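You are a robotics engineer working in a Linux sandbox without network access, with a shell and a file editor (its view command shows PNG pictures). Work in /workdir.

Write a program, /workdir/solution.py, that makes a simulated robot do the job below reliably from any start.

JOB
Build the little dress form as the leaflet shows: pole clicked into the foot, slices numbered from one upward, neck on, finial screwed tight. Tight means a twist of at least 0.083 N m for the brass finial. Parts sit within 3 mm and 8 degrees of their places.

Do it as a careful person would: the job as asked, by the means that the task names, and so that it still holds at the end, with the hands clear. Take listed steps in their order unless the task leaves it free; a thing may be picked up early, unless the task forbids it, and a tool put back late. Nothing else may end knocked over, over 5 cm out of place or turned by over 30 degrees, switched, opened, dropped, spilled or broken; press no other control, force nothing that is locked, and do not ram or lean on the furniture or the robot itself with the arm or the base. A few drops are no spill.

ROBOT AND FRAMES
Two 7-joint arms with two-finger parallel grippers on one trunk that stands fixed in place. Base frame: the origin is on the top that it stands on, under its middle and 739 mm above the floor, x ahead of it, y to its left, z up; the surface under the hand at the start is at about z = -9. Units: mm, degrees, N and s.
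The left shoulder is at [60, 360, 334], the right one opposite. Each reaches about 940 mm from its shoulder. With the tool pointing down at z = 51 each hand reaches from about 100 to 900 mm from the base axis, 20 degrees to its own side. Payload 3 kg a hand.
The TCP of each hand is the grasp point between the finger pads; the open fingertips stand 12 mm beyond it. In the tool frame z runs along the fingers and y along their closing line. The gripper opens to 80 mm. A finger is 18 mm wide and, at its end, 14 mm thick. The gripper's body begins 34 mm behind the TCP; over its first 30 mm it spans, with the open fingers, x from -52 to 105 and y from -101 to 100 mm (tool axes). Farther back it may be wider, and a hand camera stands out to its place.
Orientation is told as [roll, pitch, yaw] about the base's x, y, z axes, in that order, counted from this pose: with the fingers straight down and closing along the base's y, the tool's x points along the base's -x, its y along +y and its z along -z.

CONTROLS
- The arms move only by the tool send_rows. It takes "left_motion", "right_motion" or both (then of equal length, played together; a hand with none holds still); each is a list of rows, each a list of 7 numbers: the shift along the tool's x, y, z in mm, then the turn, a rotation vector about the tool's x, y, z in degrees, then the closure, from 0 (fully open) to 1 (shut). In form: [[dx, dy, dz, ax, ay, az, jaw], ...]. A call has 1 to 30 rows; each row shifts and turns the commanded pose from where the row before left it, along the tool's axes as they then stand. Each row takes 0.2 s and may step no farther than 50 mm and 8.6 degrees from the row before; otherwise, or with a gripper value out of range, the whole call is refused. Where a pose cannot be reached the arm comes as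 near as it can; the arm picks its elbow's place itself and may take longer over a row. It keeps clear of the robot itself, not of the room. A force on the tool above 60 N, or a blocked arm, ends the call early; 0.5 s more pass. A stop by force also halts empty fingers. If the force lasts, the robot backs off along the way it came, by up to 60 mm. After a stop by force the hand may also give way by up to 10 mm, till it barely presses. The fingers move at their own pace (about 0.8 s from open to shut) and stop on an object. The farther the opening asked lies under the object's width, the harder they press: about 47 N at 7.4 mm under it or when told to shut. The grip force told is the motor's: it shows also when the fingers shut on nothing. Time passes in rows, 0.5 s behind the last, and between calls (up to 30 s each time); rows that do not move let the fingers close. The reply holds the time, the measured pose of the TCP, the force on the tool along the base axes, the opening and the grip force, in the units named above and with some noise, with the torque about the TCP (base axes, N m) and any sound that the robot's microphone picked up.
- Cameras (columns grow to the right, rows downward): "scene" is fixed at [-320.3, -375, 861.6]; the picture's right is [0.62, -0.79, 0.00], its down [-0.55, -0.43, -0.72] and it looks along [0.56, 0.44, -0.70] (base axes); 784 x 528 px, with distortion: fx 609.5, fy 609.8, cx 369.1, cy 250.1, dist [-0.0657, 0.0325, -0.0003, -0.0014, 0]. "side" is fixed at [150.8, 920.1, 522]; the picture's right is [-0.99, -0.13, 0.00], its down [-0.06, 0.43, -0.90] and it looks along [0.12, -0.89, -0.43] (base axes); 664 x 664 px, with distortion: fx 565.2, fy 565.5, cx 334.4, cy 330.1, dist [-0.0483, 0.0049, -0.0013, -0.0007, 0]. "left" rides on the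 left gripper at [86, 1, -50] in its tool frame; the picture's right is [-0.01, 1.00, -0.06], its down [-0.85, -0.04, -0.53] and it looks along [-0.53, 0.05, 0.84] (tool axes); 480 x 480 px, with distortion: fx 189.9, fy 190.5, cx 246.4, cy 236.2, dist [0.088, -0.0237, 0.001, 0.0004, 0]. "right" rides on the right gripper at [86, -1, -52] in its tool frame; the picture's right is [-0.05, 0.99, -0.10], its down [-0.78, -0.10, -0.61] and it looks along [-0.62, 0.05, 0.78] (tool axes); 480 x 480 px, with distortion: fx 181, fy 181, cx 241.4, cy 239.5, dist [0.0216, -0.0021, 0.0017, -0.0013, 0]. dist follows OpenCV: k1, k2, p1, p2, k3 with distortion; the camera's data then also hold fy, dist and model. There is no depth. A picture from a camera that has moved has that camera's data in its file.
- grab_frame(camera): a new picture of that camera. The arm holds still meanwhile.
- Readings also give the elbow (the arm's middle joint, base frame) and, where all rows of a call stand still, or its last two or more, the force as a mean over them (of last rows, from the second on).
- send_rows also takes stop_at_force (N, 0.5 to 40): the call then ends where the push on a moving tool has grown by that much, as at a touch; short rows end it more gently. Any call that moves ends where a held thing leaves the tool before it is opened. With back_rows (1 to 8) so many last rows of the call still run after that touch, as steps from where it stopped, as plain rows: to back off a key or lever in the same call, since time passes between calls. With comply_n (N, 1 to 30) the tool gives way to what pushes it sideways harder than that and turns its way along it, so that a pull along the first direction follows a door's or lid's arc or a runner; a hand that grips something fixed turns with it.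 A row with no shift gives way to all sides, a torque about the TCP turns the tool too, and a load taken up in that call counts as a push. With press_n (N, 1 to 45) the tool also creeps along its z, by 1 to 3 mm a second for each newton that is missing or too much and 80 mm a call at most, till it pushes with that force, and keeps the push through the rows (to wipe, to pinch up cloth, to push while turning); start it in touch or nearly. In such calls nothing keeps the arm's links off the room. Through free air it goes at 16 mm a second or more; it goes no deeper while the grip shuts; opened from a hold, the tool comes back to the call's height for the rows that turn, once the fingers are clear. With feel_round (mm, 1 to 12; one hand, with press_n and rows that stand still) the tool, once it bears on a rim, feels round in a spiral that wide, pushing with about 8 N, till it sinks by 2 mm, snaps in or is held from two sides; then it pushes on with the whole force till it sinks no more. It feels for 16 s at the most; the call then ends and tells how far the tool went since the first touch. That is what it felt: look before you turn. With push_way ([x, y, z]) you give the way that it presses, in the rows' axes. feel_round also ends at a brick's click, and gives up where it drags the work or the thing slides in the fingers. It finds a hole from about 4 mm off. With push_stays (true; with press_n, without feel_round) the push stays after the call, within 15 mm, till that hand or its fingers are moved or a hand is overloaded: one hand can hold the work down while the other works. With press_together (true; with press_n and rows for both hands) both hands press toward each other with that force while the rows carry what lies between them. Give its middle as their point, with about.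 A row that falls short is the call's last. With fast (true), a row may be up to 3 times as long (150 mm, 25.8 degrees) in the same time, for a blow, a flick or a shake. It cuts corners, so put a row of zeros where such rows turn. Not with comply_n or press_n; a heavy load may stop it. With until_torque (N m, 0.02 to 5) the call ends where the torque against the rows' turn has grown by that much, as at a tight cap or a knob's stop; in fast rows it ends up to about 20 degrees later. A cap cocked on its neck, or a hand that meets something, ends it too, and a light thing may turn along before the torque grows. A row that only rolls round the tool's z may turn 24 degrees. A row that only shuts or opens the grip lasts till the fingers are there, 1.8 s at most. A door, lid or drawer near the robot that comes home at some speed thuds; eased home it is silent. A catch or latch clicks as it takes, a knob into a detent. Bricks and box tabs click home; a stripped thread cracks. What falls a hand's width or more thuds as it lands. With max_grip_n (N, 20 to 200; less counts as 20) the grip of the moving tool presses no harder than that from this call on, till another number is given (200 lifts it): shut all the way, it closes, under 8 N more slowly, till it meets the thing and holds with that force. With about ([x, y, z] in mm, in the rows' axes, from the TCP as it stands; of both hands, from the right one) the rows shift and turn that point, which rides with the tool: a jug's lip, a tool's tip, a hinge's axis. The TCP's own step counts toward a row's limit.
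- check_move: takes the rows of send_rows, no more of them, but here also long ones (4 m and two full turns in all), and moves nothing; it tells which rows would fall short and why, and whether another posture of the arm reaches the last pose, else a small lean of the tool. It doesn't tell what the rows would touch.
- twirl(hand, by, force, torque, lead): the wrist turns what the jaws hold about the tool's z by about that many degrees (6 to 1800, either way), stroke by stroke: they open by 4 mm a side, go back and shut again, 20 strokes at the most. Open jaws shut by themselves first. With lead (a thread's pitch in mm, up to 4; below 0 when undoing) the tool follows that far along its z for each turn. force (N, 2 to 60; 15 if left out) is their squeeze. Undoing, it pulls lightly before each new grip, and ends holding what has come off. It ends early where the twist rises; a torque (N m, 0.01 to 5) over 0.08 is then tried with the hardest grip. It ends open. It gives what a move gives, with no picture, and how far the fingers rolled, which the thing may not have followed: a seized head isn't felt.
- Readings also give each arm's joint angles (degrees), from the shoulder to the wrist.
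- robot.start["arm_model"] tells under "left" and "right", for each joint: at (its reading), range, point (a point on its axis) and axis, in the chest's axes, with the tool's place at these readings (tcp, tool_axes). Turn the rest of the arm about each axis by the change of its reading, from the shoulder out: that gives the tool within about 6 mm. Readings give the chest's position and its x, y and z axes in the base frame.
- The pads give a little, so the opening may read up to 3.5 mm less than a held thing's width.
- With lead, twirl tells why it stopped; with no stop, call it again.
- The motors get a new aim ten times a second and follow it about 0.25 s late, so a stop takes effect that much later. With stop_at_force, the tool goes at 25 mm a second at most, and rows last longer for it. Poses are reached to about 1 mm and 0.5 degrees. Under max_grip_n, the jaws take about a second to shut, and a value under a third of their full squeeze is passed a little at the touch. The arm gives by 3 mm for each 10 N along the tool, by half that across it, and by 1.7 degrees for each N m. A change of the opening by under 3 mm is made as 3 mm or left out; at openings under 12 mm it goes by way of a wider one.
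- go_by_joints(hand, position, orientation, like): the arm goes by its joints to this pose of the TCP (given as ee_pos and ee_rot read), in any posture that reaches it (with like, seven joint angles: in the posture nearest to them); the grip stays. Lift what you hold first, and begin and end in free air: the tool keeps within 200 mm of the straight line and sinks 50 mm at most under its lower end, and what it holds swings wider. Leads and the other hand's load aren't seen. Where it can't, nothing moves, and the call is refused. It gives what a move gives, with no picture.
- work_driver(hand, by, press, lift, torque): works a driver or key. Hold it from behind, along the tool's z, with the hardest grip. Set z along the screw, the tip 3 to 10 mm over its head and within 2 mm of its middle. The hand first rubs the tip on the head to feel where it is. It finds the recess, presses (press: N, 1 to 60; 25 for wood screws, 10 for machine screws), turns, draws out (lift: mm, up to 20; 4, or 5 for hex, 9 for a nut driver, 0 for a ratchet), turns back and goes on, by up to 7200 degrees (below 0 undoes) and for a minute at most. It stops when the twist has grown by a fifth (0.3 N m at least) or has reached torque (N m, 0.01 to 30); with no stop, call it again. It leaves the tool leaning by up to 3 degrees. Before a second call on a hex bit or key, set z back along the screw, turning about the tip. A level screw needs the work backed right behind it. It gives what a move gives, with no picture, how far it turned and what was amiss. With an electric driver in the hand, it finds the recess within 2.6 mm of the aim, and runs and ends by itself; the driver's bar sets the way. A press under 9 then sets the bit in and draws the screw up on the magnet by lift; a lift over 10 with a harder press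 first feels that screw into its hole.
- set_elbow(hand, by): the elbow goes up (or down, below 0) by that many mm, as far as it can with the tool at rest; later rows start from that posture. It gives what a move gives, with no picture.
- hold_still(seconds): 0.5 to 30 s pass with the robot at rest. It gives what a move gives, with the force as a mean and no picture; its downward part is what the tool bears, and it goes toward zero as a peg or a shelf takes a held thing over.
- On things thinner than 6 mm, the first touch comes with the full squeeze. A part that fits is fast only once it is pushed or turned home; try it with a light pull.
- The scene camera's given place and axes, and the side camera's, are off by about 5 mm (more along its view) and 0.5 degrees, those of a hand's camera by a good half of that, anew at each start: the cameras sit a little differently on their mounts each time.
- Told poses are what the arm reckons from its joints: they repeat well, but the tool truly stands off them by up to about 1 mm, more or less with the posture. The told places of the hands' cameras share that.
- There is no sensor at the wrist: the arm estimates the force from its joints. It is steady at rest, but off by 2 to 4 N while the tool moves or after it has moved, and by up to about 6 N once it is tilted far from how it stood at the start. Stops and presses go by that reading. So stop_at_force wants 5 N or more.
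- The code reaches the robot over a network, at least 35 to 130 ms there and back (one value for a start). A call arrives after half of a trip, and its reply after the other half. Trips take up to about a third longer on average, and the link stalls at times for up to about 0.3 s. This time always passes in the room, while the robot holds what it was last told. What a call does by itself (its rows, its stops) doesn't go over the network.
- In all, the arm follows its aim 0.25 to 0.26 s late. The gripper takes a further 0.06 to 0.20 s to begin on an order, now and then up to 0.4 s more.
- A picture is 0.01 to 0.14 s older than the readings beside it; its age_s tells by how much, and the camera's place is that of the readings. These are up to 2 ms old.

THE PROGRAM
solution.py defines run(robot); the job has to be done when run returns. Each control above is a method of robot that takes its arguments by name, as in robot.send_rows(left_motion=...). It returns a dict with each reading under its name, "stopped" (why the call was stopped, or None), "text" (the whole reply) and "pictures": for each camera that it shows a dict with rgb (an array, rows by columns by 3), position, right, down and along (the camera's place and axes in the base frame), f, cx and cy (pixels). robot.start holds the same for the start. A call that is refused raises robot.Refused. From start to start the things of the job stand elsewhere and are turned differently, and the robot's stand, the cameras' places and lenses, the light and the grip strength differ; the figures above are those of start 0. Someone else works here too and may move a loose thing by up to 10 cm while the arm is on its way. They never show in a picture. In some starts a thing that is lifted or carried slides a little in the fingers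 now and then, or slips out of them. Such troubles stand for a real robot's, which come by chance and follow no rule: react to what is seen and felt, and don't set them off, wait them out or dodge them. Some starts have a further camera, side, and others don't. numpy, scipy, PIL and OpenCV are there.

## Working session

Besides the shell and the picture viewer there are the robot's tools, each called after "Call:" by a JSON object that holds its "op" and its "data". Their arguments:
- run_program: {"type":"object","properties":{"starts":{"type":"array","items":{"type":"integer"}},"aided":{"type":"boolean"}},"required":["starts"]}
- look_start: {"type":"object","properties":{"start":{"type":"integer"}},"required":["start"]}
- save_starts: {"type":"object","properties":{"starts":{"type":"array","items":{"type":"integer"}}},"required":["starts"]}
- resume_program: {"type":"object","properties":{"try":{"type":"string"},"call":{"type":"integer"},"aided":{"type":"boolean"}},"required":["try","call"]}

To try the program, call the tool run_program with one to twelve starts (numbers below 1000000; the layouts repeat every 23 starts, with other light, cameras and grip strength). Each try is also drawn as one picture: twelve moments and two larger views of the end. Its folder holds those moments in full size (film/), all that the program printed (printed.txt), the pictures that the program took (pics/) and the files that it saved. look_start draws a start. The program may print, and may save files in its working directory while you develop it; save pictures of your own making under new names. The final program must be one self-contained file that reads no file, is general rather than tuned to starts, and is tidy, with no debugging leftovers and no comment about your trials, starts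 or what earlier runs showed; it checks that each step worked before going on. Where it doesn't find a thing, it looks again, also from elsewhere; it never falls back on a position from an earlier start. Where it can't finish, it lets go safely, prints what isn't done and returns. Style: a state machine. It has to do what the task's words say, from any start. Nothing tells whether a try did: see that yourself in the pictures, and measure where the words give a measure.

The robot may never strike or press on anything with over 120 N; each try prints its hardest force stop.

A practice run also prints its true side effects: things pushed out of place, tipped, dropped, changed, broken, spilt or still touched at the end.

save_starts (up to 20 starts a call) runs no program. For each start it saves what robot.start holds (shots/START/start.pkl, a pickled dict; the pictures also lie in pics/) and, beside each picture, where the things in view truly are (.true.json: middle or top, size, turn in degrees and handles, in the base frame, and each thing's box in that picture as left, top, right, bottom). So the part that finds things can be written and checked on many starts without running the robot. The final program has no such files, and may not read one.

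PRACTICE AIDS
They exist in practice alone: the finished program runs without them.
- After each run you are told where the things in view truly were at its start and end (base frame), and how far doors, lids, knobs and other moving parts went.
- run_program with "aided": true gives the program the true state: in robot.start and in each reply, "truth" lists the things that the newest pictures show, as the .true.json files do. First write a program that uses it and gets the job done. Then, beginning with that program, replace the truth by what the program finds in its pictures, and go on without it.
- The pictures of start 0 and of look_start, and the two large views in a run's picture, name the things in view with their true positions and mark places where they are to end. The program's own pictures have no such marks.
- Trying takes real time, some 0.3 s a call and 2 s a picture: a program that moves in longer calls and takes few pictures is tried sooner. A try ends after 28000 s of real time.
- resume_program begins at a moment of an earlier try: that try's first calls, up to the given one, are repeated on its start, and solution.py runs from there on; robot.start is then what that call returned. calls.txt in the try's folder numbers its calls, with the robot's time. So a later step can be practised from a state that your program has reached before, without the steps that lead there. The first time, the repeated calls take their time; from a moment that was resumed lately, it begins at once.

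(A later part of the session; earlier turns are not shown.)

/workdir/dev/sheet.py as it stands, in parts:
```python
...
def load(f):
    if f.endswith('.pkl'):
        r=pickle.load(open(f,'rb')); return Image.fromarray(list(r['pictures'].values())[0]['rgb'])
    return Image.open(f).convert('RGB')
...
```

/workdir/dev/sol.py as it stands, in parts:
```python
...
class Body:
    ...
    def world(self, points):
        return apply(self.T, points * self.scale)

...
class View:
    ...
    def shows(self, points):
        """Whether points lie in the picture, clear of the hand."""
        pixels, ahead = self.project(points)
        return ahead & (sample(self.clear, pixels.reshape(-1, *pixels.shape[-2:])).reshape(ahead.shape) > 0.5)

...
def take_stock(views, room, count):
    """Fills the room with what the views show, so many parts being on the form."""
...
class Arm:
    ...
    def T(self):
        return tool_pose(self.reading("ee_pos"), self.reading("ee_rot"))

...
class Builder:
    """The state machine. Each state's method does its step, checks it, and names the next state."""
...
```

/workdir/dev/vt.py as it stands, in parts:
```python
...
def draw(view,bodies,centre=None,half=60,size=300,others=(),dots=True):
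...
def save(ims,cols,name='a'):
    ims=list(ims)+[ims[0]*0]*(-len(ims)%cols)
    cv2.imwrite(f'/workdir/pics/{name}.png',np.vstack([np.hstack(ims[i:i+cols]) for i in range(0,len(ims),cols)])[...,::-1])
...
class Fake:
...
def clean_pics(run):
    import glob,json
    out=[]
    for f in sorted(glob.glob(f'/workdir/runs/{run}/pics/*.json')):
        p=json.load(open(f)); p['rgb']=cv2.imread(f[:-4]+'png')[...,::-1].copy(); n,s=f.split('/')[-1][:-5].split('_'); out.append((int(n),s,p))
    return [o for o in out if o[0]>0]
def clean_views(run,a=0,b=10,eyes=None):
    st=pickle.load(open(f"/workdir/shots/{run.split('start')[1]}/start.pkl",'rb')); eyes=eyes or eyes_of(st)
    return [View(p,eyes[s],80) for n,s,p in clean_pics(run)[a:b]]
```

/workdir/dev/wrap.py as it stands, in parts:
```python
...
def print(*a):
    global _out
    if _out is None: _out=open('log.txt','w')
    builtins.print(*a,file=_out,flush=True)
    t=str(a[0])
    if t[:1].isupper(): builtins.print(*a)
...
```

```bash
cd /workdir; cat src/20_shapes.py; cat dev/mkclean.py dev/res.py dev/one_part.py; head -c 600 runs/083_start1160/calls.txt; grep -n "" runs/083_start1160/printed.txt | head -5
```

```text
# ---------------------------------------------------------------- shapes, in mm at the nominal size

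# The outlines of the printed digits in tenths of a millimetre, each with the ink on its left.
DIGITS = {
    1: "-10,65 -40,44 -41,32 -38,29 -14,44 -10,42 -9,-41 -14,-46 -40,-48 -42,-61 -39,-65 43,-65 46,-60 44,-47 19,-46 "
       "16,-42 14,63",
    2: "-28,63 -40,51 -45,38 -44,33 -22,31 -11,45 3,48 14,42 16,28 9,14 -35,-28 -46,-46 -46,-62 -37,-65 44,-63 "
       "46,-49 42,-43 -8,-43 -13,-39 -11,-34 24,-5 38,13 44,32 38,54 30,62 13,69 -5,70",
    3: "-15,66 -28,61 -36,54 -44,35 -23,32 -15,44 -5,49 4,49 14,43 18,31 16,20 6,13 -12,10 -14,-5 15,-14 20,-21 "
       "20,-35 14,-44 2,-48 -14,-45 -25,-29 -44,-30 -47,-33 -39,-52 -26,-62 -11,-66 13,-66 35,-56 45,-40 46,-25 "
       "42,-14 33,-5 18,1 38,17 42,28 42,39 36,53 22,64 6,67",
    4: "8,69 1,63 -49,-15 -50,-34 -45,-38 8,-38 11,-43 11,-62 33,-64 36,-60 36,-40 52,-35 53,-21 51,-18 39,-18 "
       "35,-14 35,65 31,69; 9,38 10,-15 7,-18 -25,-17 -24,-10",
    5: "-37,68 -40,63 -44,-3 -23,-5 -8,2 7,2 18,-9 20,-25 16,-36 6,-44 -11,-43 -25,-29 -45,-31 -47,-35 -45,-42 "
       "-37,-54 -20,-63 4,-65 22,-61 36,-51 44,-37 47,-21 45,-3 37,11 23,21 1,24 -17,18 -17,44 -13,50 37,50 38,66 "
       "36,68",
    6: "-5,68 -25,61 -39,44 -46,14 -46,-18 -40,-41 -29,-56 -12,-65 10,-66 27,-60 41,-45 46,-25 43,-6 36,8 19,18 0,20 "
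       "-20,11 -19,28 -12,42 -4,48 9,46 19,36 37,38 41,42 36,53 26,62 13,67; -2,1 12,-2 20,-18 16,-39 11,-44 2,-46 "
       "-6,-45 -13,-40 -19,-25 -17,-8",
    7: "39,65 -42,65 -46,62 -46,49 -43,45 14,45 17,42 -19,-23 -26,-53 -24,-65 -7,-65 -2,-62 9,-13 41,45",
    8: "-22,66 -37,56 -45,40 -43,22 -28,3 -39,-4 -46,-16 -47,-39 -38,-55 -22,-63 -11,-66 21,-64 35,-55 44,-40 46,-27 "
       "43,-14 37,-4 26,5 40,21 42,43 35,56 21,65 -1,68; -11,-6 5,-5 16,-12 19,-32 12,-45 -6,-48 -18,-40 -21,-22 "
       "-18,-13; -6,50 8,49 16,37 14,21 4,14 -11,16 -18,25 -17,42",
}
# The form's half width and half depth where the slices meet, from the bottom up.
SEAMS = [(40.2, 25.4), (42.9, 27.1), (39.5, 25.4), (31.8, 21.5), (29.3, 20.2), (34.5, 24.3), (39.3, 27.0), (42.3, 23.4),
         (28.2, 15.8)]
BULGES = {2: [(41.7, 26.8, 7.3)], 6: [(36.9, 26.0, 7.3)], 8: [(42.8, 21.1, 5.8), (38.4, 18.2, 10.9)]}
SLICES = range(1, 9)
SLICE_HEIGHT = 14.55
HOLE = (8.9, 6.1)
BOARD = np.array([136.0, 328.0, 6.0])  # half depth, half length, thickness
HOLDER_ON_BOARD = np.array([89.0, -103.2, 0.0])


def slice_shape(number):
    """Odd slices are pale with dark ink, even ones dark with white ink. Each bears its underlined number twice."""
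    rings = [(*SEAMS[number - 1], 0), *BULGES.get(number, []), (*SEAMS[number], SLICE_HEIGHT)]
    digit = [np.array([[*map(int, point.split(",")), 0] for point in loop.split()]) / 10 + [0, 1.5, 0]
             for loop in DIGITS[number].split(";")]
    ink = [loop + [17.4, 0, SLICE_HEIGHT] for loop in [*digit, oblong(4.3, 0.95, 0) - [0, 8.1, 0]]]
    pale = number % 2
    marks = [(loop * [side, side, 1], -1 if pale else 1) for loop in ink for side in (1, -1)]
    return Shape([Solid(*[oval(*ring, 2.4) for ring in rings])], [(oblong(*HOLE, SLICE_HEIGHT), -pale), *marks],
                 oblong(*HOLE, 0))


SHAPES = {number: slice_shape(number) for number in SLICES}
INK = {number: Shape([], SHAPES[number].marks[1:]) for number in SLICES}
SHAPES["neck"] = Shape([Solid(disc(15.6, 0.2), disc(14.1, 16.7))], [(oblong(*HOLE, 16.7), -1)], oblong(*HOLE, 0.2))
SHAPES["finial"] = Shape([Solid(disc(13.2, 0.2), disc(13.2, 10.3), disc(5.5, 13.9)),
                          Solid(disc(5.5, 13.9), disc(7.7, 19.9), disc(7.4, 21.8), disc(1.8, 27.9))],
                         underside=disc(2.8, 0.2, 16))
SHAPES["foot"] = Shape([Solid(disc(51.2, 0.9), disc(51.2, 10.3), disc(17.9, 19.2)), Solid(disc(18.7, 33.4), disc(18.3, 54.2))],
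                       [(oblong(8.7, 5.9, 54.2), -1)])
SHAPES["pole"] = Shape([Solid(oblong(8.36, 5.5, 0), oblong(8.36, 5.5, 155.9), oblong(6.55, 3.7, 157.7)),
                        Solid(disc(2.55, 157.7, 16), disc(2.55, 167.2, 16))])
SHAPES["stud"] = Shape([Solid(disc(2.55, 160.5, 16), disc(2.55, 167.2, 16))])
SHAPES["holder"] = Shape([Solid(oblong(20.6, 17.7, 0), oblong(20.6, 17.7, 22.9))])
SHAPES["sheet"] = Shape([Solid(corners([0], [-210, 210], [3]), corners([150.5], [-210, 210], [263.7]), [[151, 0, 260]])])
SHAPES["leaflet"] = Shape([Solid(SHAPES["sheet"].points, corners([193], [-210, 210], [0]))])  # with the prop behind it
SHAPES["board"] = Shape([Solid(oblong(*BOARD[:2], -BOARD[2]), oblong(*BOARD[:2], 0))])

ORDER = ("pole", *SLICES, "neck", "finial")
SOCKET, SHOULDER, TIP = 54.2, 191.5, 201.0  # heights in the finished form
SEATS = {"pole": 33.8, **{name: SOCKET + 14.9 * k for k, name in enumerate(ORDER[1:-1])}, "finial": SHOULDER}
SHAPES["tip"] = Shape([Solid(solid.points.clip(min=[-9, -9, 115]) + SEATS["pole"] * UP) for solid in SHAPES["pole"].solids])


@cache
def form_shape(count):
    """The foot with so many parts in their places."""
    levels = [("foot", 0)] + [(name, SEATS[name]) for name in ORDER[:count]]
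    top, height = levels[-1]
    return Shape([Solid(solid.points + [0, 0, z]) for name, z in levels for solid in SHAPES[name].solids],
                 [(loop + [0, 0, height], shade) for loop, shade in SHAPES[top].marks[bool(count):]])


def hand_bodies(tool, opening):
    """The fingers and the palm, somewhat large, as they stand in the way of the hand's own camera."""
    return [Body("hand", FINGER, tool @ pose(angles=(0, 0, turn)) @ pose((0, opening / 2, 0))) for turn in (0, 180)] + [
        Body("hand", PALM, tool)]


FINGER = Shape([Solid(corners([-9.5, 9.5], [0, 15], [12.5, -7])),
                Solid(corners([-9.5, 9.5], [5, 16], [-5]), corners([-11, 11], [3, 28], [-36]))])
PAD = pose((0, 0, -6))  # the TCP, seen from the middle of the part of the pads that is used
PALM = Shape([Solid(corners([-21, 21], [-103, 103], [-33]), corners([-33, 33], [-103, 103], [-90]))])


# ./py RUN CALL COUNT ARM < dev/mkclean.py  -> dev/res.py (resume a clean run with a survey)
import base64
run,call,count,side=sys.argv[1],int(sys.argv[2]),int(sys.argv[3]),sys.argv[4]
st=pickle.load(open(f"shots/{run.split('start')[1]}/start.pkl",'rb'))
b=Builder(Fake(st)); take_stock(clean_views(run,0,10,{a.side:a.eye for a in b.arms}),b.room,0)
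st['pictures']={k:{a:x for a,x in p.items() if a!='rgb'} for k,p in st['pictures'].items()}; st.pop('truth',None)
snap=dict(board=b.room.board,scale=b.room.scale,things={k:(t.T,t.scale) for k,t in b.room.things.items() if k not in ORDER[:count+1] and not isinstance(k,tuple)},eyes=[(a.eye.error,a.eye.cast) for a in b.arms])
open('/workdir/dev/res.py','w').write(f'''
import base64
_ST,_SNAP=pickle.loads(base64.b64decode({base64.b64encode(pickle.dumps((st,snap)))!r}))
def restore(robot):
    spy=Spy(robot); spy.start=_ST; spy.n={call}; spy.put(('start',{{}},{{**_ST,'pictures':{{k:{{**p,'rgb':cv2.imencode('.png',np.zeros((2,2,3),'u1'))[1]}} for k,p in _ST['pictures'].items()}}}}))
    b=Builder(spy); s=_SNAP; b.link.call('hold_still',seconds=0.5); b.count={count}; b.surveys=1; b.fastened={{'pole'}}
    b.room.furnish(s['board'],s['scale'])
    b.room.things={{k:Body(k,form_shape(b.count) if k=='form' else SHAPES[k],T,sc) for k,(T,sc) in s['things'].items()}}
    b.room.around.append(seated('pole',b.form))
    for a,(e,c) in zip(b.arms,s['eyes']): a.eye.error,a.eye.cast,a.aim,a.opening=e,c,a.T,a.width
    b.arm=b.arms[{side!r}=='right']
    return b
def run(robot):
    try: restore(robot).run(State.RECOVER)
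    except Exception: print(traceback.format_exc())
''')

import base64
_ST,_SNAP=pickle.loads(base64.b64decode(b'gASVNxkAAAAAAAB9lCiMB3N0b3BwZWSUTowEdGV4dJRYlwIAAGNsb2NrOiAwLjAKbGVmdF9lZV9wb3M6IFs1NjUuMCwgNzUuMywgMjgwLjFdCmxlZnRfZWVfcm90OiBbMC4wLCAwLjAsIDAuMV0KbGVmdF93cmlzdF9mb3JjZTogWzAuMCwgMC4wLCAwLjBdCmxlZnRfd3Jpc3RfdG9ycXVlOiBbMC4wLCAwLjAsIDAuMF0KbGVmdF93aWR0aDogODAuMApsZWZ0X2Zpbmdlcl9mb3JjZTogMC4wCmxlZnRfam9pbnQgYW5nbGVzOiBbMjQuMSwgOC40LCA1LjUsIDExNS44LCAtMS4wLCA1NS44LCAzMC4xXQpsZWZ0X2VsYm93OiBbMTcyLjgsIDMwMS4yLCA2MzUuMF0KcmlnaHRfZWVfcG9zOiBbNDc5LjUsIC00NzAuNiwgMjc4LjRdCnJpZ2h0X2VlX3JvdDogWzAuMCwgMC4wLCAwLjBdCnJpZ2h0X3dyaXN0X2ZvcmNlOiBbMC4wLCAwLjAsIDAuMF0KcmlnaHRfd3Jpc3RfdG9ycXVlOiBbMC4wLCAwLjAsIDAuMF0KcmlnaHRfd2lkdGg6IDgwLjAKcmlnaHRfZmluZ2VyX2ZvcmNlOiAwLjEKcmlnaHRfam9pbnQgYW5nbGVzOiBbLTE1LjgsIC0xNS42LCAxLjAsIDE0NC4yLCAwLjQsIDUxLjQsIC0xNS4wXQpyaWdodF9lbGJvdzogWzU1LjEsIC0zNTcuMCwgNjYxLjJdCmNoZXN0IHBvc2l0aW9uOiBbLTAuMSwgMC4wLCAzMzQuMV0KY2hlc3QgYXhlczogW1sxLjAsIC0wLjAwMDEsIDAuMF0sIFswLjAwMDEsIDEuMCwgMC4wXSwgWzAuMCwgMC4wLCAxLjBdXZSMBWNsb2NrlEcAAAAAAAAAAIwLbGVmdF9lZV9wb3OUXZQoR0CBqAAAAAAAR0BS0zMzMzMzR0BxgZmZmZmaZYwLbGVmdF9lZV9yb3SUXZQoRwAAAAAAAAAARwAAAAAAAAAARz+5mZmZmZmaZYwQbGVmdF93cmlzdF9mb3JjZZRdlChHAAAAAAAAAABHAAAAAAAAAABHAAAAAAAAAABljBFsZWZ0X3dyaXN0X3RvcnF1ZZRdlChHAAAAAAAAAABHAAAAAAAAAABHAAAAAAAAAABljApsZWZ0X3dpZHRolEdAVAAAAAAAAIwRbGVmdF9maW5nZXJfZm9yY2WURwAAAAAAAAAAjBFsZWZ0X2pvaW50IGFuZ2xlc5RdlChHQDgZmZmZmZpHQCDMzMzMzM1HQBYAAAAAAABHQFzzMzMzMzNHv/AAAAAAAABHQEvmZmZmZmZHQD4ZmZmZmZpljApsZWZ0X2VsYm93lF2UKEdAZZmZmZmZmkdActMzMzMzM0dAg9gAAAAAAGWMDHJpZ2h0X2VlX3Bvc5RdlChHQH34AAAAAABHwH1pmZmZmZpHQHFmZmZmZmZljAxyaWdodF9lZV9yb3SUXZQoRwAAAAAAAAAARwAAAAAAAAAARwAAAAAAAAAAZYwRcmlnaHRfd3Jpc3RfZm9yY2WUXZQoRwAAAAAAAAAARwAAAAAAAAAARwAAAAAAAAAAZYwScmlnaHRfd3Jpc3RfdG9ycXVllF2UKEcAAAAAAAAAAEcAAAAAAAAAAEcAAAAAAAAAAGWMC3JpZ2h0X3dpZHRolEdAVAAAAAAAAIwScmlnaHRfZmluZ2VyX2ZvcmNllEc/uZmZmZmZmowScmlnaHRfam9pbnQgYW5nbGVzlF2UKEfAL5mZmZmZmkfALzMzMzMzM0c/8AAAAAAAAEdAYgZmZmZmZkc/2ZmZmZmZmkdASbMzMzMzM0fALgAAAAAAAGWMC3JpZ2h0X2VsYm93lF2UKEdAS4zMzMzMzUfAdlAAAAAAAEdAhKmZmZmZmmWMDmNoZXN0IHBvc2l0aW9ulF2UKEe/uZmZmZmZmkcAAAAAAAAAAEdAdOGZmZmZmmWMCmNoZXN0IGF4ZXOUXZQoXZQoRz/wAAAAAAAAR78aNuLrHEMtRwAAAAAAAAAAZV2UKEc/Gjbi6xxDLUc/8AAAAAAAAEcAAAAAAAAAAGVdlChHAAAAAAAAAABHAAAAAAAAAABHP/AAAAAAAABlZYwIcGljdHVyZXOUfZQojAVzY2VuZZR9lCiMCHBvc2l0aW9ulIwWbnVtcHkuX2NvcmUubXVsdGlhcnJheZSMDF9yZWNvbnN0cnVjdJSTlIwFbnVtcH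mUjAduZGFycmF5lJOUSwCFlEMBYpSHlFKUKEsBSwOFlGgwjAVkdHlwZZSTlIwCZjiUiYiHlFKUKEsDjAE8lE5OTkr/////Sv////9LAHSUYolDGGZmZmZmZk7AmpmZmZkpc0BmZmZmZjqMQJR0lGKMBXJpZ2h0lGgvaDJLAIWUaDSHlFKUKEsBSwOFlGg8iUMYtvP91Hjp6L/3Bl+YTBXkvwAAAAAAAAAAlHSUYowEZG93bpRoL2gySwCFlGg0h5RSlChLAUsDhZRoPIlDGLN78rBQa+C/r5RliGNd5D9ZhjjWxW3iv5R0lGKMBWFsb25nlGgvaDJLAIWUaDSHlFKUKEsBSwOFlGg8iUMYiUFg5dAi1z+KsOHplbLcvylcj8L1KOq/lHSUYowBZpRHQH/5mZmZmZqMAmN4lEdAeCGZmZmZmowCY3mUR0BvIzMzMzMzjAJmeZRHQIAHMzMzMzOMBGRpc3SUaC9oMksAhZRoNIeUUpQoSwFLBYWUaDyJQyj5MeauJeSzv7N78rBQa5o/LUMc6+I2Or9hMlUwKqkzPwAAAAAAAAAAlHSUYowFbW9kZWyUjAZyYWRpYWyUjAVhZ2Vfc5RHP6YEGJN0vGp1jAVyaWdodJR9lCiMCHBvc2l0aW9ulGgvaDJLAIWUaDSHlFKUKEsBSwOFlGg8iUMYMzMzMzM7eECamZmZmUl9wDMzMzMzy3RAlHSUYowFcmlnaHSUaC9oMksAhZRoNIeUUpQoSwFLA4WUaDyJQxi6SQwCK4emPyuHFtnO9+8/x7q4jQbwRr+UdJRijARkb3dulGgvaDJLAIWUaDSHlFKUKEsBSwOFlGg8iUMYescpOpLL6z+6awn5oGejvwRWDi2ynd8/lHSUYowFYWxvbmeUaC9oMksAhZRoNIeUUpQoSwFLA4WUaDyJQxgv3SQGgZXfP8e6uI0G8Ja/bef7qfHS67+UdJRiaFZHQGsczMzMzM2MAmN4lEdAbmMzMzMzM4wCY3mUR0BuBmZmZmZmjAJmeZRHQGsTMzMzMzOMBGRpc3SUaC9oMksAhZRoNIeUUpQoSwFLBYWUaDyJQyiHp1fKMsShPyegibDh6ZW/lPYGX5hMVb9hMlUwKqlDPwAAAAAAAAAAlHSUYowFbW9kZWyUjAZyYWRpYWyUjAVhZ2Vfc5RHP564UeuFHrh1jARsZWZ0lH2UKIwIcG9zaXRpb26UaC9oMksAhZRoNIeUUpQoSwFLA4WUaDyJQxhmZmZmZpZ9QAAAAAAAQFJAzczMzMykdECUdJRijAVyaWdodJRoL2gySwCFlGg0h5RSlChLAUsDhZRoPIlDGNEi2/l+aqy/klz+Q/rt7z8vbqMBvAWiP5R0lGKMBGRvd26UaC9oMksAhZRoNIeUUpQoSwFLA4WUaDyJQxjiWBe30QDqP9BE2PD0Spk//mX35GGh4j+UdJRijAVhbG9uZ5RoL2gySwCFlGg0h5RSlChLAUsDhZRoPIlDGFR0JJf/kOI/5x2n6Egurz9a9bnaiv3pv5R0lGJoVkdAarZmZmZmZowCY3iUR0BsoAAAAAAAjAJjeZRHQG3GZmZmZmaMAmZ5lEdAarAAAAAAAIwEZGlzdJRoL2gySwCFlGg0h5RSlChLAUsFhZRoPIlDKG+BBMWPMbc/SFD8GHPXor8tQxzr4jY6v5T2Bl+YTFU/AAAAAAAAAACUdJRijAVtb2RlbJSMBnJhZGlhbJSMBWFnZV9zlEc/oOVgQYk3THWMBHNpZGWUfZQojAhwb3NpdGlvbpRoL2gySwCFlGg0h5RSlChLAUsDhZRoPIlDGAAAAAAAkHRAAAAAAAB4hUCamZmZmfl9QJR0lGKMBXJpZ2h0lGgvaDJLAIWUaDSHlFKUKEsBSwOFlGg8iUMYHqfoSC7/7797FK5H4XqEvwAAAAAAAAAAlHSUYowEZG93bpRoL2gySwCFlGg0h5RSlChLAUsDhZRoPIlDGCL99nXgnHG/zF1LyAc92z8U0ETY8PTsv5R0lGKMBWFsb25nlGgvaDJLAIWUaDSHlFKUKEsBSwOFlGg8iUMYwhcmUwWjgj8U0ETY8PTsv8xdS8gHPdu/lHSUYmhWR0CGEMzMzMzNjAJjeJRHQHToAAAAAACMAmN5lEdAdMZmZmZmZowCZnmUR0CGEZmZmZmajARkaXN0lGgvaDJLAIWUaDSHlFKUKEsBSwWFlGg8iUMos3vysFBrqr+dgCbChqeXPy1DHOviNho/LUMc6+I2Sj8AAAAAAAAAAJR0lGKMBW1vZGVslIwGcmFkaWFslIwFYWdlX3OURz+UeuFHrhR7dXWMCWFybV9tb2RlbJR9lChoj32UKIwCYXSUXZQoR0A4FHrhR64UR0Agx64UeuFIR0AWAAAAAAAAR0Bc9H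rhR64UR7/vCj1wo9cKR0BL5mZmZmZmR0A+I9cKPXCkZYwFcmFuZ2WUXZQoXZQoR8BkgAAAAAAAR0BkgAAAAAAAZV2UKEfAWMAAAAAAAEdAWMAAAAAAAGVdlChHwGSAAAAAAABHQGSAAAAAAABlXZQoR0AYAAAAAAAAR0BlwAAAAAAAZV2UKEfAZIAAAAAAAEdAZIAAAAAAAGVdlChHwECAAAAAAABHQGZgAAAAAABlXZQoR8BqIAAAAAAAR0BdwAAAAAAAZWWMBXBvaW50lF2UKF2UKEdATgAAAAAAAEdAdoAAAAAAAEcAAAAAAAAAAGVdlChHQE4AAAAAAABHQHaAAAAAAABHAAAAAAAAAABlXZQoR0BZhmZmZmZmR0B1UzMzMzMzR0BzizMzMzMzZV2UKEdAZaAAAAAAAEdAcszMzMzMzUdAcsszMzMzM2VdlChHQH6MzMzMzM1HQF3mZmZmZmZHQGMmZmZmZmZlXZQoR0B+jMzMzMzNR0Bd5mZmZmZmR0BjJmZmZmZmZV2UKEdAgagAAAAAAEdAUuAAAAAAAEdARyZmZmZmZmVljARheGlzlF2UKF2UKEcAAAAAAAAAAEcAAAAAAAAAAEe/8AAAAAAAAGVdlChHP9oeT3Zf2K5HP+03S8an755HAAAAAAAAAABlXZQoR7/BDLKV6eGxRz+ug+QlruYyR7/vqFh5Pdl/ZV2UKEc/34oJAt4A0kc/69cKPXCj10e/jKwIMSbpeWVdlChHv+bpeNT987ZHP9qIznA6+39HP+H5ckdFOO9lXZQoRz/gCQLeANG3Rz/rsVtXPqs2RwAAAAAAAAAAZV2UKEe/Ojbi6xxDLUc/M6kqMFUyYUc/8AAAAAAAAGVljAZzbGlkZXOUXZQoiYmJiYmJiWWMA3RjcJRdlChHQIGoAAAAAABHQFLgAAAAAABHwErZmZmZmZpljAl0b29sX2F4ZXOUXZQoXZQoR7/wAAAAAAAAR79TqSowVTJhR786NuLrHEMtZV2UKEe/U6kqMFUyYUc/8AAAAAAAAEe/M6kqMFUyYWVdlChHPzo24uscQy1HvzOpKjBVMmFHv/AAAAAAAABlZXVoZH2UKGjoXZQoR8AvnrhR64UfR8AvQo9cKPXDRz/wzMzMzMzNR0BiB64UeuFIRz/XrhR64UeuR0BJszMzMzMzR8AuCj1wo9cKZWjqXZQoXZQoR8BkgAAAAAAAR0BkgAAAAAAAZV2UKEfAWMAAAAAAAEdAWMAAAAAAAGVdlChHwGSAAAAAAABHQGSAAAAAAABlXZQoR0AYAAAAAAAAR0BlwAAAAAAAZV2UKEfAZIAAAAAAAEdAZIAAAAAAAGVdlChHwECAAAAAAABHQGZgAAAAAABlXZQoR8BqIAAAAAAAR0BdwAAAAAAAZWVo812UKF2UKEdATgAAAAAAAEfAdoAAAAAAAEcAAAAAAAAAAGVdlChHQE4AAAAAAABHwHaAAAAAAABHAAAAAAAAAABlXZQoR8A15mZmZmZmR8B1DMzMzMzNR0BzBMzMzMzNZV2UKEdAS3MzMzMzM0fAdlAAAAAAAEdAdGmZmZmZmmVdlChHQHipmZmZmZpHwHv5mZmZmZpHQGLszMzMzM1lXZQoR0B4qZmZmZmaR8B7+ZmZmZmaR0Bi7MzMzMzNZV2UKEdAffmZmZmZmkfAfWgAAAAAAEdARjMzMzMzM2VlaPxdlChdlChHAAAAAAAAAABHAAAAAAAAAABHP/AAAAAAAABlXZQoRz/RbwBo24usRz/uylenhsInRwAAAAAAAAAAZV2UKEe/0JhfBvaURkc/sspXp4bCJ0c/7tDlYEGJN2VdlChHP9BaHKwIMSdHP+7wBo24usdHv3QSBbwBo25lXZQoRz/oJoCdSVGDR7/J7sv7FbV0R7/j987ZFocrZV2UKEc/0JoCdSVGC0c/7ufVZs9B8kc/Gjbi6xxDLWVdlChHAAAAAAAAAABHPxo24uscQy1Hv/AAAAAAAABlZWoFAQAAXZQoiYmJiYmJiWVqBwEAAF2UKEdAffgAAAAAAEfAfWZmZmZmZkfAS8zMzMzMzWVqCQEAAF2UKF2UKEe/8AAAAAAAAEc/Kjbi6xxDLUcAAAAAAAAAAGVdlChHPyo24uscQy1HP/AAAAAAAABHPxo24uscQy1lXZQoRwAAAAAAAAAARz8aNuLrHEMtR7/wAAAAAAAAZWV1dXV9lCiMBWJvYXJklGgvaDJLAIWUaDSHlFKUKEsBSwRLBIaUaDmMAmY4lImIh5RSlChLA2g9Tk5OSv////9K/////0sAdJRiiUOAn6gRLcnq7z/LrxCVDGmyPzgGyfE0eku/LOLbtKaZdEC3fKnuAGmyv6sgbUvJ6u8/JX3/zUU5Sz/E3rg16WZjwEpRao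IwXU0/S8fCoVwtSb+wNPeJ/v/vP2HlWkjbjgRAAAAAAAAAAAAAAAAAAAAAAAAAAAAAAAAAAAAAAAAA8D+UdJRijAVzY2FsZZRoLYwGc2NhbGFylJOUajYBAABDCGT9l2zrzfA/lIaUUpSMBnRoaW5nc5R9lCiMBmhvbGRlcpRoL2gySwCFlGg0h5RSlChLAUsESwSGlGo2AQAAiUOASeJ8pBY+sj9Ss+5kLOvvv6iNNtwyxTu/bu2AEzbyeUDASwuOLOvvPxoAVFkVPrI/XehfNCl6KT9wSsyd7eRwwEr4UxRhdCW/8quEe4KbPL9QnKjF///vP3EcPQYo/AlAAAAAAAAAAAAAAAAAAAAAAAAAAAAAAAAAAAAAAAAA8D+UdJRiajwBAABqNgEAAEMIZP2XbOvN8D+UhpRSlIaUjAdsZWFmbGV0lGgvaDJLAIWUaDSHlFKUKEsBSwRLBIaUajYBAACJQ4AOynPyDurvP/r9YZ5XrbI/HgboxF07db8Ew0PcQSB/QPhjo2jprLK/BoIPAirq7z9wTo3a3a5XP47bFsZ382TAAXrRC3abdT/Dvb1XkWxRv4bdW6Lh/+8/rlH72oNE8r8AAAAAAAAAAAAAAAAAAAAAAAAAAAAAAAAAAAAAAADwP5R0lGJHP/AAAAAAAACGlIwEZm9ybZRoL2gySwCFlGg0h5RSlChLAUsESwSGlGo2AQAAiUOAXucmE/TS2D9IoXKHqH7tvwIGC9TqF1C/s1KWZ/6lckAXqZGXqX7tP3Ro6vfz0tg/DSPnqJhaLT9RrJ/RA5JhwPTEim/V4SY/ziollrdBUL9Ryonv/v/vP1ICrooC0wlAAAAAAAAAAAAAAAAAAAAAAAAAAAAAAAAAAAAAAAAA8D+UdJRiajwBAABqNgEAAEMIZP2XbOvN8D+UhpRSlIaUjAZmaW5pYWyUaC9oMksAhZRoNIeUUpQoSwFLBEsEhpRqNgEAAIlDgIXSQSlq8ey/eI1/q2ZM27+oBoj3cbsYv2QezfFOH3hA41kjp2ZM2z9r5tUravHsv8rljWo9yw8/eORDSG6xZkCeSzGbciYdv8uhQb/0oe4+z5qf/P//7z8FHI86rxQDQAAAAAAAAAAAAAAAAAAAAAAAAAAAAAAAAAAAAAAAAPA/lHSUYmo8AQAAajYBAABDCGT9l2zrzfA/lIaUUpSGlHWMBGV5ZXOUXZQoaC9oMksAhZRoNIeUUpQoSwFLBoWUajYBAACJQzA5wgm5IBT/v+6pul+Pse4/KaREE69t7T/ZERInfJNtvwVqifgWFHE/fibG9ezGYb+UdJRiajwBAABoOYwCZjSUiYiHlFKUKEsDaD1OTk5K/////0r/////SwB0lGJDBK37uL2UhpRSlIaUaC9oMksAhZRoNIeUUpQoSwFLBoWUajYBAACJQzCTPnZp1/Lxv7EabMp4bfI/MZ+7jViEGMBa1lml6NJsP9nSBnAdDEw/iYGSz/yPV7+UdJRiajwBAABqdQEAAEMEIHmxPZSGlFKUhpRldYaULg=='))
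def restore(robot):
    spy=Spy(robot); spy.start=_ST; spy.n=298; spy.put(('start',{},{**_ST,'pictures':{k:{**p,'rgb':cv2.imencode('.png',np.zeros((2,2,3),'u1'))[1]} for k,p in _ST['pictures'].items()}}))
    b=Builder(spy); s=_SNAP; b.link.call('hold_still',seconds=0.5); b.count=9; b.surveys=1; b.fastened={'pole'}
    b.room.furnish(s['board'],s['scale'])
    b.room.things={k:Body(k,form_shape(b.count) if k=='form' else SHAPES[k],T,sc) for k,(T,sc) in s['things'].items()}
    b.room.around.append(seated('pole',b.form))
    for a,(e,c) in zip(b.arms,s['eyes']): a.eye.error,a.eye.cast,a.aim,a.opening=e,c,a.T,a.width
    b.arm=b.arms['left'=='right']
    return b
def run(robot):
    try: restore(robot).run(State.RECOVER)
    except Exception: print(traceback.format_exc())

_next=Builder.next_part
def next_part(self):
    _next(self); return State.DONE
Builder.next_part=next_part
Builder.PATIENCE=12
1 1.4 s send_rows
2 2.4 s send_rows
3 3.4 s go_by_joints
4 4.9 s go_by_joints
5 6.0 s send_rows
6 8.0 s go_by_joints
7 8.0 s grab_frame
8 9.9 s go_by_joints
9 9.9 s grab_frame
10 14.0 s go_by_joints
11 14.0 s grab_frame
12 16.7 s go_by_joints
13 16.7 s grab_frame
14 19.8 s go_by_joints
15 19.9 s grab_frame
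16 23.6 s go_by_joints
17 24.8 s send_rows
18 27.0 s go_by_joints
19 27.0 s grab_frame
20 29.2 s go_by_joints
21 29.3 s grab_frame
22 33.6 s go_by_joints
23 33.6 s grab_frame
24 36.5 s go_by_joints
25 36.5 s grab_frame
26 40.4 s go_by_joints
27 40.5 s grab_frame
28 68.9 s send_rows
29 72.5 s1:LINE_UP: the right arm was stopped on its way: stopped (right hand): the held thing left the tool; the commanded pose is now the measured one
2:SURVEY: slice 3 is neither in its place nor to be seen elsewhere
3:SURVEY: slice 3 is neither in its place nor to be seen elsewhere
4:SURVEY: slice 3 is neither in its place nor to be seen elsewhere
5:DRAG: the fingertips did not come down on slice 3
```

Call:
{"op": "save_starts", "data": {"starts": [1160]}}

```text
shots/1160: start.pkl, pics/000_scene.true.json, pics/000_right.true.json, pics/000_left.true.json, pics/000_side.true.json
```

```bash
cd /workdir; awk '{print $1,$2,$4}' runs/083_start1160/calls.txt | sed -n 118,175p | tr '\n' ';'; echo; ./py <<'E'
P=clean_pics('083_start1160')
print([(i,n,s[0]) for i,(n,s,p) in enumerate(P[:50])])
E
```

```text
118 190.5 grab_frame;119 195.5 go_by_joints;120 195.6 grab_frame;121 198.8 go_by_joints;122 198.8 grab_frame;123 202.1 go_by_joints;124 202.1 grab_frame;125 205.7 go_by_joints;126 207.1 send_rows;127 210.0 go_by_joints;128 210.0 grab_frame;129 211.8 go_by_joints;130 211.9 grab_frame;131 215.8 go_by_joints;132 215.9 grab_frame;133 218.3 go_by_joints;134 218.3 grab_frame;135 221.4 go_by_joints;136 221.4 grab_frame;137 251.3 go_by_joints;138 252.4 send_rows;139 254.3 go_by_joints;140 254.4 grab_frame;141 256.1 go_by_joints;142 256.2 grab_frame;143 260.2 go_by_joints;144 260.2 grab_frame;145 262.4 go_by_joints;146 262.4 grab_frame;147 264.1 go_by_joints;148 265.3 send_rows;149 267.2 go_by_joints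;150 267.2 grab_frame;151 270.0 go_by_joints;152 270.0 grab_frame;153 271.8 go_by_joints;154 271.9 grab_frame;155 303.4 hold_still;156 304.8 send_rows;157 306.2 go_by_joints;158 307.6 send_rows;159 310.1 go_by_joints;160 310.2 grab_frame;161 311.9 go_by_joints;162 312.0 grab_frame;163 316.0 go_by_joints;164 316.1 grab_frame;165 318.6 go_by_joints;166 318.6 grab_frame;167 321.6 go_by_joints;168 321.7 grab_frame;169 325.6 go_by_joints;170 326.7 send_rows;171 329.4 go_by_joints;172 329.5 grab_frame;173 331.4 go_by_joints;174 331.5 grab_frame;175 335.9 go_by_joints;
[(0, 8, 'l'), (1, 10, 'l'), (2, 13, 'l'), (3, 15, 'l'), (4, 18, 'l'), (5, 23, 'r'), (6, 25, 'r'), (7, 28, 'r'), (8, 30, 'r'), (9, 33, 'r'), (10, 37, 'r'), (11, 47, 'r'), (12, 50, 'r'), (13, 65, 'r'), (14, 71, 'l'), (15, 81, 'l'), (16, 85, 'l'), (17, 95, 'l'), (18, 100, 'r'), (19, 109, 'r'), (20, 112, 'r'), (21, 119, 'r'), (22, 123, 'r'), (23, 131, 'r'), (24, 139, 'r'), (25, 141, 'r'), (26, 144, 'r'), (27, 146, 'r'), (28, 148, 'r'), (29, 153, 'l'), (30, 155, 'l'), (31, 157, 'l'), (32, 160, 'l'), (33, 162, 'l'), (34, 167, 'r'), (35, 169, 'r'), (36, 171, 'r'), (37, 173, 'r'), (38, 178, 'l'), (39, 180, 'l'), (40, 182, 'l'), (41, 189, 'r'), (42, 191, 'r'), (43, 193, 'r'), (44, 195, 'r'), (45, 198, 'r'), (46, 202, 'l'), (47, 204, 'l'), (48, 206, 'l'), (49, 209, 'l')]
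```

```bash
cd /workdir; ./py <<'E'
run='083_start1160'
st=pickle.load(open('shots/1160/start.pkl','rb'))
b=Builder(Fake(st)); eyes={a.side:a.eye for a in b.arms}
take_stock(clean_views(run,0,10,eyes),b.room,0)
V=clean_views(run,24,34,eyes)
take_stock(V,b.room,3)
h=b.room.things['holder']; print(h.T[:3,3], b.room.scale, list(b.room.things))
c=h.world(np.array([0,0,25.]))
ims=[draw(v,[h],c,1.25*55*v.focal[0]/((c-v.place)@v.T[:3,2]),300,dots=False) for v in V if v.shows(c[None])[0]]
save(ims,4)
E
```

```text
[ 390.11 -118.9    -2.28] 1.0086790883041328 ['holder', 'leaflet', 'form', ('clutter', 0), 4, 5, 6, 7, 8, 'finial', 'neck']
```

View /workdir/pics/a.png

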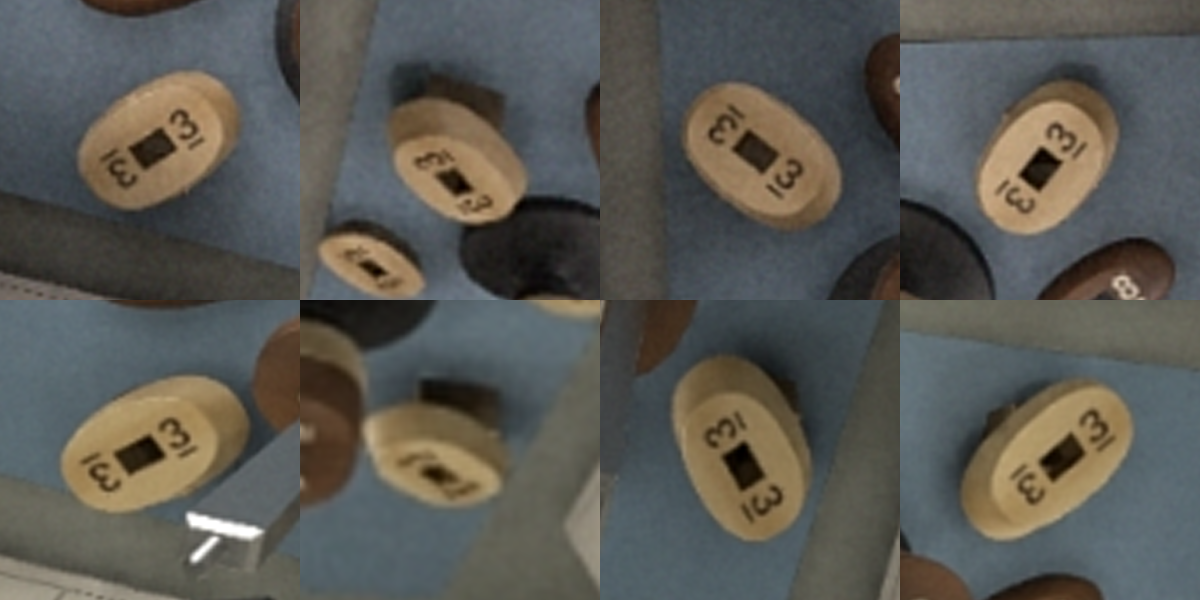

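```bash
cd /workdir; ls dev; cat dev/deploy.sh; cat dev/dbg.py 2>/dev/null | cut -c1-260; cat dev/state.py | cut -c1-260
```

```text
absent.py
aid.py
base.py
bias.py
brief.py
bstat.py
build.sh
calls.py
close.py
closeups.py
cover.py
cover2.py
data.py
deploy.sh
drift.pkl
drift.py
drop1.py
drop2.py
drops.py
ed.py
edges.py
eights.py
exp.py
exp_self.py
fallen.py
fallen1.py
feas.py
fetches.py
final.sh
firsts.py
footcmp.py
footyaw.py
gripstat.py
guard.py
keep
lay.py
leaf_data.py
leaf_t.py
learn.py
mkclean.py
mkresume.py
mounted.py
moved.py
n1146.py
neck2.py
neckdata.py
neckyaw.py
new.pkl
old.pkl
one_part.py
only_survey.py
ov.py
part.sh
peek.py
perch.py
poler.py
poles.py
probe_head.py
rcalls.py
regrip_all.py
res.py
res1122.py
res2.py
right.py
sheet.py
sol.py
state.py
survey_collect.py
sv.py
t_load.py
twists.py
v0.py
vt.py
w.py
wrap.py
#!/bin/sh
cd /workdir; cat src/*.py dev/wrap.py "$@" > solution.py; python3 -m py_compile solution.py && wc -l solution.py
def builder_at(run,call):
    C=calls_of(run); B=Builder(Fake(unpack(C[0][2]))); sn=C[call][3][1]
    for c in C[1:call]:
        if not isinstance(c[2],str) and c[0]!='grab_frame': B.link.readings.update(c[2])
    B.room.furnish(sn['board'],sn['scale']); B.count=sn['count']
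    B.room.things={k:thing_of(sn,k) for k in sn['things'] if not isinstance(k,tuple)}
    B.arm=B.arms[sn['arm']=='right']
    if sn['held']: B.arm.held=held_of(sn)
    return B
```

```bash
cd /workdir; sed -n '/^class Body/,$p' src/10_geometry.py; sed -n '/^def sweep/,/^def /p' src/30_views.py
```

```text
class Body:
    """A shape at a pose."""

    def __init__(self, name, shape, T, scale=1.0):
        self.name, self.shape, self.T, self.scale = name, shape, T, scale

    def at(self, T):
        return Body(self.name, self.shape, T, self.scale)

    def local(self, points):
        return (points - self.T[:3, 3]) @ self.T[:3, :3] / self.scale

    def world(self, points):
        return apply(self.T, points * self.scale)

    @property
    def height(self):
        return self.shape.height * self.scale

    @property
    def middle(self):
        return self.world(self.shape.height / 2 * UP)

    @property
    def upright(self):
        return bool(self.T[2, 2] > 0.7)

    @property
    def breadth(self):
        return np.ptp(self.shape.outline[:, 1]) * self.scale

    @property
    def outline(self):
        return self.world(self.shape.outline)

    def gap(self, points, radii=0.0):
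        local = self.local(points)
        return self.scale * np.min([solid.gap(local, radii / self.scale) for solid in self.shape.solids], 0)

    def hides(self, points, eye, grow):
        points, eye = self.local(points), self.local(eye)
        rays = (points - eye) / norm(points - eye, axis=1)[:, None]
        hidden = np.zeros(len(points), bool)
        for solid in self.shape.solids:
            close = norm(np.cross(rays, solid.middle - eye), axis=1) < solid.radius + 2 * abs(grow)
            if close.any():
                hidden[close] |= solid.hides(points[close], eye, grow)
        return hidden


def sweep(body, views, others, *ranges, frame=None, marked=True):
    """Moves a body to the best of all shifts along x, y and z and turns about them, given as six ranges.

    The axes are its own, or those of a frame. Tells how strong its edges are there.
    """
    frame = body.T if frame is None else frame
    steps = np.array(list(product(*ranges)), float)
    turns = Rotation.from_rotvec(steps[:, 3:], degrees=True).as_matrix()
    scores, count = np.zeros(len(steps)), 0
    for view in views:
        edges = Edges(view, body, others, marked)
        if len(edges) < 12:
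            continue
        every = slice(None, None, 1 + len(edges) // 200)
        edges.lines, edges.share = edges.lines[every], edges.share[every]
        points, _, normals, _ = edges.geometry(view, body)
        tried = np.einsum("kij,nj->nki", turns, apply(inv(frame), points)) + steps[:, :3]
        pixels = view.project(apply(frame, tried))[0]
        change = sum(sample(gradient, pixels) * normals[:, k, None, None] for k, gradient in enumerate(view.gradients))
        scores += np.sqrt(edges.strength(change).clip(max=16)).sum(0)
        count += len(edges)
    best = steps[scores.argmax()]
    body.T = frame @ nudge(np.r_[best[:3], np.radians(best[3:])]) @ inv(frame) @ body.T
    return scores.max() / max(count, 40)


def span(reach, step):
```

```bash
cd /workdir; cat dev/drop1.py | cut -c1-240; echo ------; cat dev/drop2.py | cut -c1-240; echo -----; cat dev/wrap.py | cut -c1-260; echo ----; cat dev/calls.py | cut -c1-260
```

```text
# drops each listed part once on its way to the form
_line=Builder.line_up; _done=set()
def line_up(self):
    arm=self.arm
    if not _done: _done.add(np.random.default_rng(int(abs(self.link.robot.start['left_ee_pos'][0]*10))+SEED))
    rng=[r for r in _done if not isinstance(r,(str,int))][0]
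    if self.part in DROP and self.part not in _done:
        _done.add(self.part); s=rng.uniform(0,.6); d=(self.form.T-arm.T)[:3,3]*[s,s,0]
        T=moved(arm.aim,d+[0,0,rng.uniform(40,130)])
        q,g,_=arm.postures([[T]])
        if g[0]>3: arm.travel(T)
        arm.set_jaws(min(80,arm.width+6)); print('Dropped',self.part)
        raise Trouble('dropped')
    return _line(self)
Builder.line_up=line_up
SEED=0; DROP=('pole',1,2,3,4,5,6,7,'neck','finial')
------
# drops each listed part once on its way to the form
_line=Builder.line_up; _done=set()
def line_up(self):
    arm=self.arm
    if not _done: _done.add(np.random.default_rng(int(abs(self.link.robot.start['left_ee_pos'][0]*10))+SEED))
    rng=[r for r in _done if not isinstance(r,(str,int))][0]
    if self.part in DROP and can_mount(arm.held) and self.part not in _done:
        _done.add(self.part); s=rng.uniform(0,.6); d=(self.form.T-arm.T)[:3,3]*[s,s,0]
        T=moved(arm.aim,d+[0,0,rng.uniform(40,130)])
        q,g,_=arm.postures([[T]])
        if g[0]>3: arm.travel(T)
        arm.set_jaws(min(80,arm.width+6)); print('Dropped',self.part)
        raise Trouble('dropped')
    return _line(self)
Builder.line_up=line_up
SEED=1; DROP=(8,"neck","finial")
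-----


# ---- dev wrapper
DEBUG = True
import builtins
_out=None
def print(*a):
    global _out
    if _out is None: _out=open('log.txt','w')
    builtins.print(*a,file=_out,flush=True)
    t=str(a[0])
    if t[:1].isupper(): builtins.print(*a)
import pickle, time, traceback
np.set_printoptions(precision=2, suppress=True, linewidth=170)
def key_(n):
    for i,k in enumerate(['one','two','three','four','five','six','seven','eight']):
        if n==f'number {k} slice': return i+1
    return n.split()[-1]
def pack(r):
    r=dict(r); r['pictures']={k:{**p,'rgb':cv2.imencode('.png',p['rgb'],[cv2.IMWRITE_PNG_COMPRESSION,1])[1]} for k,p in r.get('pictures',{}).items()}
    return r
class Spy:
    def __init__(s,robot):
        s.r=robot; s.Refused=robot.Refused; s.start=robot.start; s.n=0; s.pics=0; s.truth={}
        s.f=None if 'replay' in vars(type(robot)) else open('log.pkl','wb'); s.put(('start',{},pack(robot.start)))
    def put(s,x):
        if s.f: pickle.dump(x,s.f); s.f.flush()
    def __getattr__(s,name):
        def call(**kw):
            s.n+=1
            try: r=getattr(s.r,name)(**kw)
            except s.Refused as e:
                s.put((name,kw,str(e))); print('   !refused',s.n,name,str(e)[:110]); raise
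            s.put((name,kw,pack(r))); s.pics+=name=='grab_frame'
            for t in r.get('truth',[]) if name=='grab_frame' else []: s.truth[key_(t['name'])]=t
            odd=[l[:90] for l in r['text'].split('\n') if l.startswith(('heard','stopped','fingers rolled')) or 'leant' in l or 'short' in l]
            if odd: print('   !',s.n,name,odd)
            return r
        return call
def _state(name):
    old=getattr(Builder,name)
    def new(self):
        spy=self.link.robot; t=time.process_time()
        print(f"{name} {ORDER[min(self.count,10)]} call {spy.n} pic {spy.pics} t {self.link.readings['clock']}")
        spy.put(('state',name,dict(count=self.count,arm=self.arm.side,things={k:(b.T,b.scale) for k,b in self.room.things.items()},board=self.room.board,scale=self.room.scale,
            eyes=[a.eye.error.copy() for a in self.arms],casts=[a.eye.cast for a in self.arms],held=self.arm.held and (self.arm.held.name,self.arm.held.T),way=self.way,surveys=self.surveys,aims=[(a.aim,a.opening) for a in self.arms])))
        try: return old(self)
        finally:
            a=self.arm
            if name=='survey':
                print('   eyes',[a.eye.error[:3] for a in self.arms],'scale %.3f'%self.room.scale,'cpu %.0f'%(time.process_time()-t),{k:round(np.degrees(np.arccos(b.T[2,2].clip(-1,1)))) for k,b in self.room.things.items() if b.T[2,2]<.9995})
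                E=[b.world(b.shape.height/2*UP)-spy.truth[k]['centre'] for k,b in self.room.things.items() if k in spy.truth and k in ORDER]
                if E: print('   err mean',np.mean(E,0),'max',np.abs(E).max(0))
            if name in('fetch','line_up') and a.held:
                H=DOWN@a.held.T
                print('   held',a.side,H[:3,3],Rotation.from_matrix(H[:3,:3]).as_euler('xyz',degrees=True).round(1),'w',a.width,'tool',a.reading('ee_pos'),a.reading('ee_rot'))
            if name=='line_up' and self.way: print('   hover off',(a.T-self.way[1])[:3,3],'form',self.form.T[:3,3],'%.1f'%yaw_of(self.form.T),[spy.truth['foot'][k] for k in('centre','yaw')] if 'foot' in spy.truth else '')
    setattr(Builder,name,new)
for _s in State:
    if _s is not State.DONE: _state(_s.name.lower())
_run=run
def run(robot):
    try: _run(Spy(robot))
    except Exception: print(traceback.format_exc())
----
def calls_of(run):
    f=open(f'/workdir/runs/{run}/log.pkl','rb'); out=[None]; st=('?',dict(arm='right',count=0))
    while True:
        try: name,kw,r=pickle.load(f)
        except Exception: break
        if name=='start': out[0]=(name,kw,r,None); continue
        if name=='state': st=(kw,r); continue
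        out.append((name,kw,r,st))
    return out
def show_calls(run,a,b):
    C=calls_of(run)
    for i in range(a,min(b+1,len(C))):
        name,kw,r,st=C[i]; s=st[1]['arm'] if 'hand' not in kw else kw['hand']
        for k in kw:
            if k.endswith('_motion'): s=k[:-7]
        if isinstance(r,str): print(i,name,'REFUSED',r[:80]); continue
        if name=='grab_frame': print(i,st[0],'pic',kw); continue
        m=kw.get(s+'_motion'); o={k:v for k,v in kw.items() if not k.endswith('_motion') and k not in('like','position','orientation','hand')}
        print(i,st[0],name[:6],s[0],(len(m),np.sum(m,0)[:6].round(1).tolist(),round(m[-1][6],2)) if m else '',o or '',r[s+'_ee_pos'],r[s+'_ee_rot'],'F',r[s+'_wrist_force'],'Tz',r[s+'_wrist_torque'][2],'w',r[s+'_width'],(r['stopped'] or '')[:30],r.get('heard','
```

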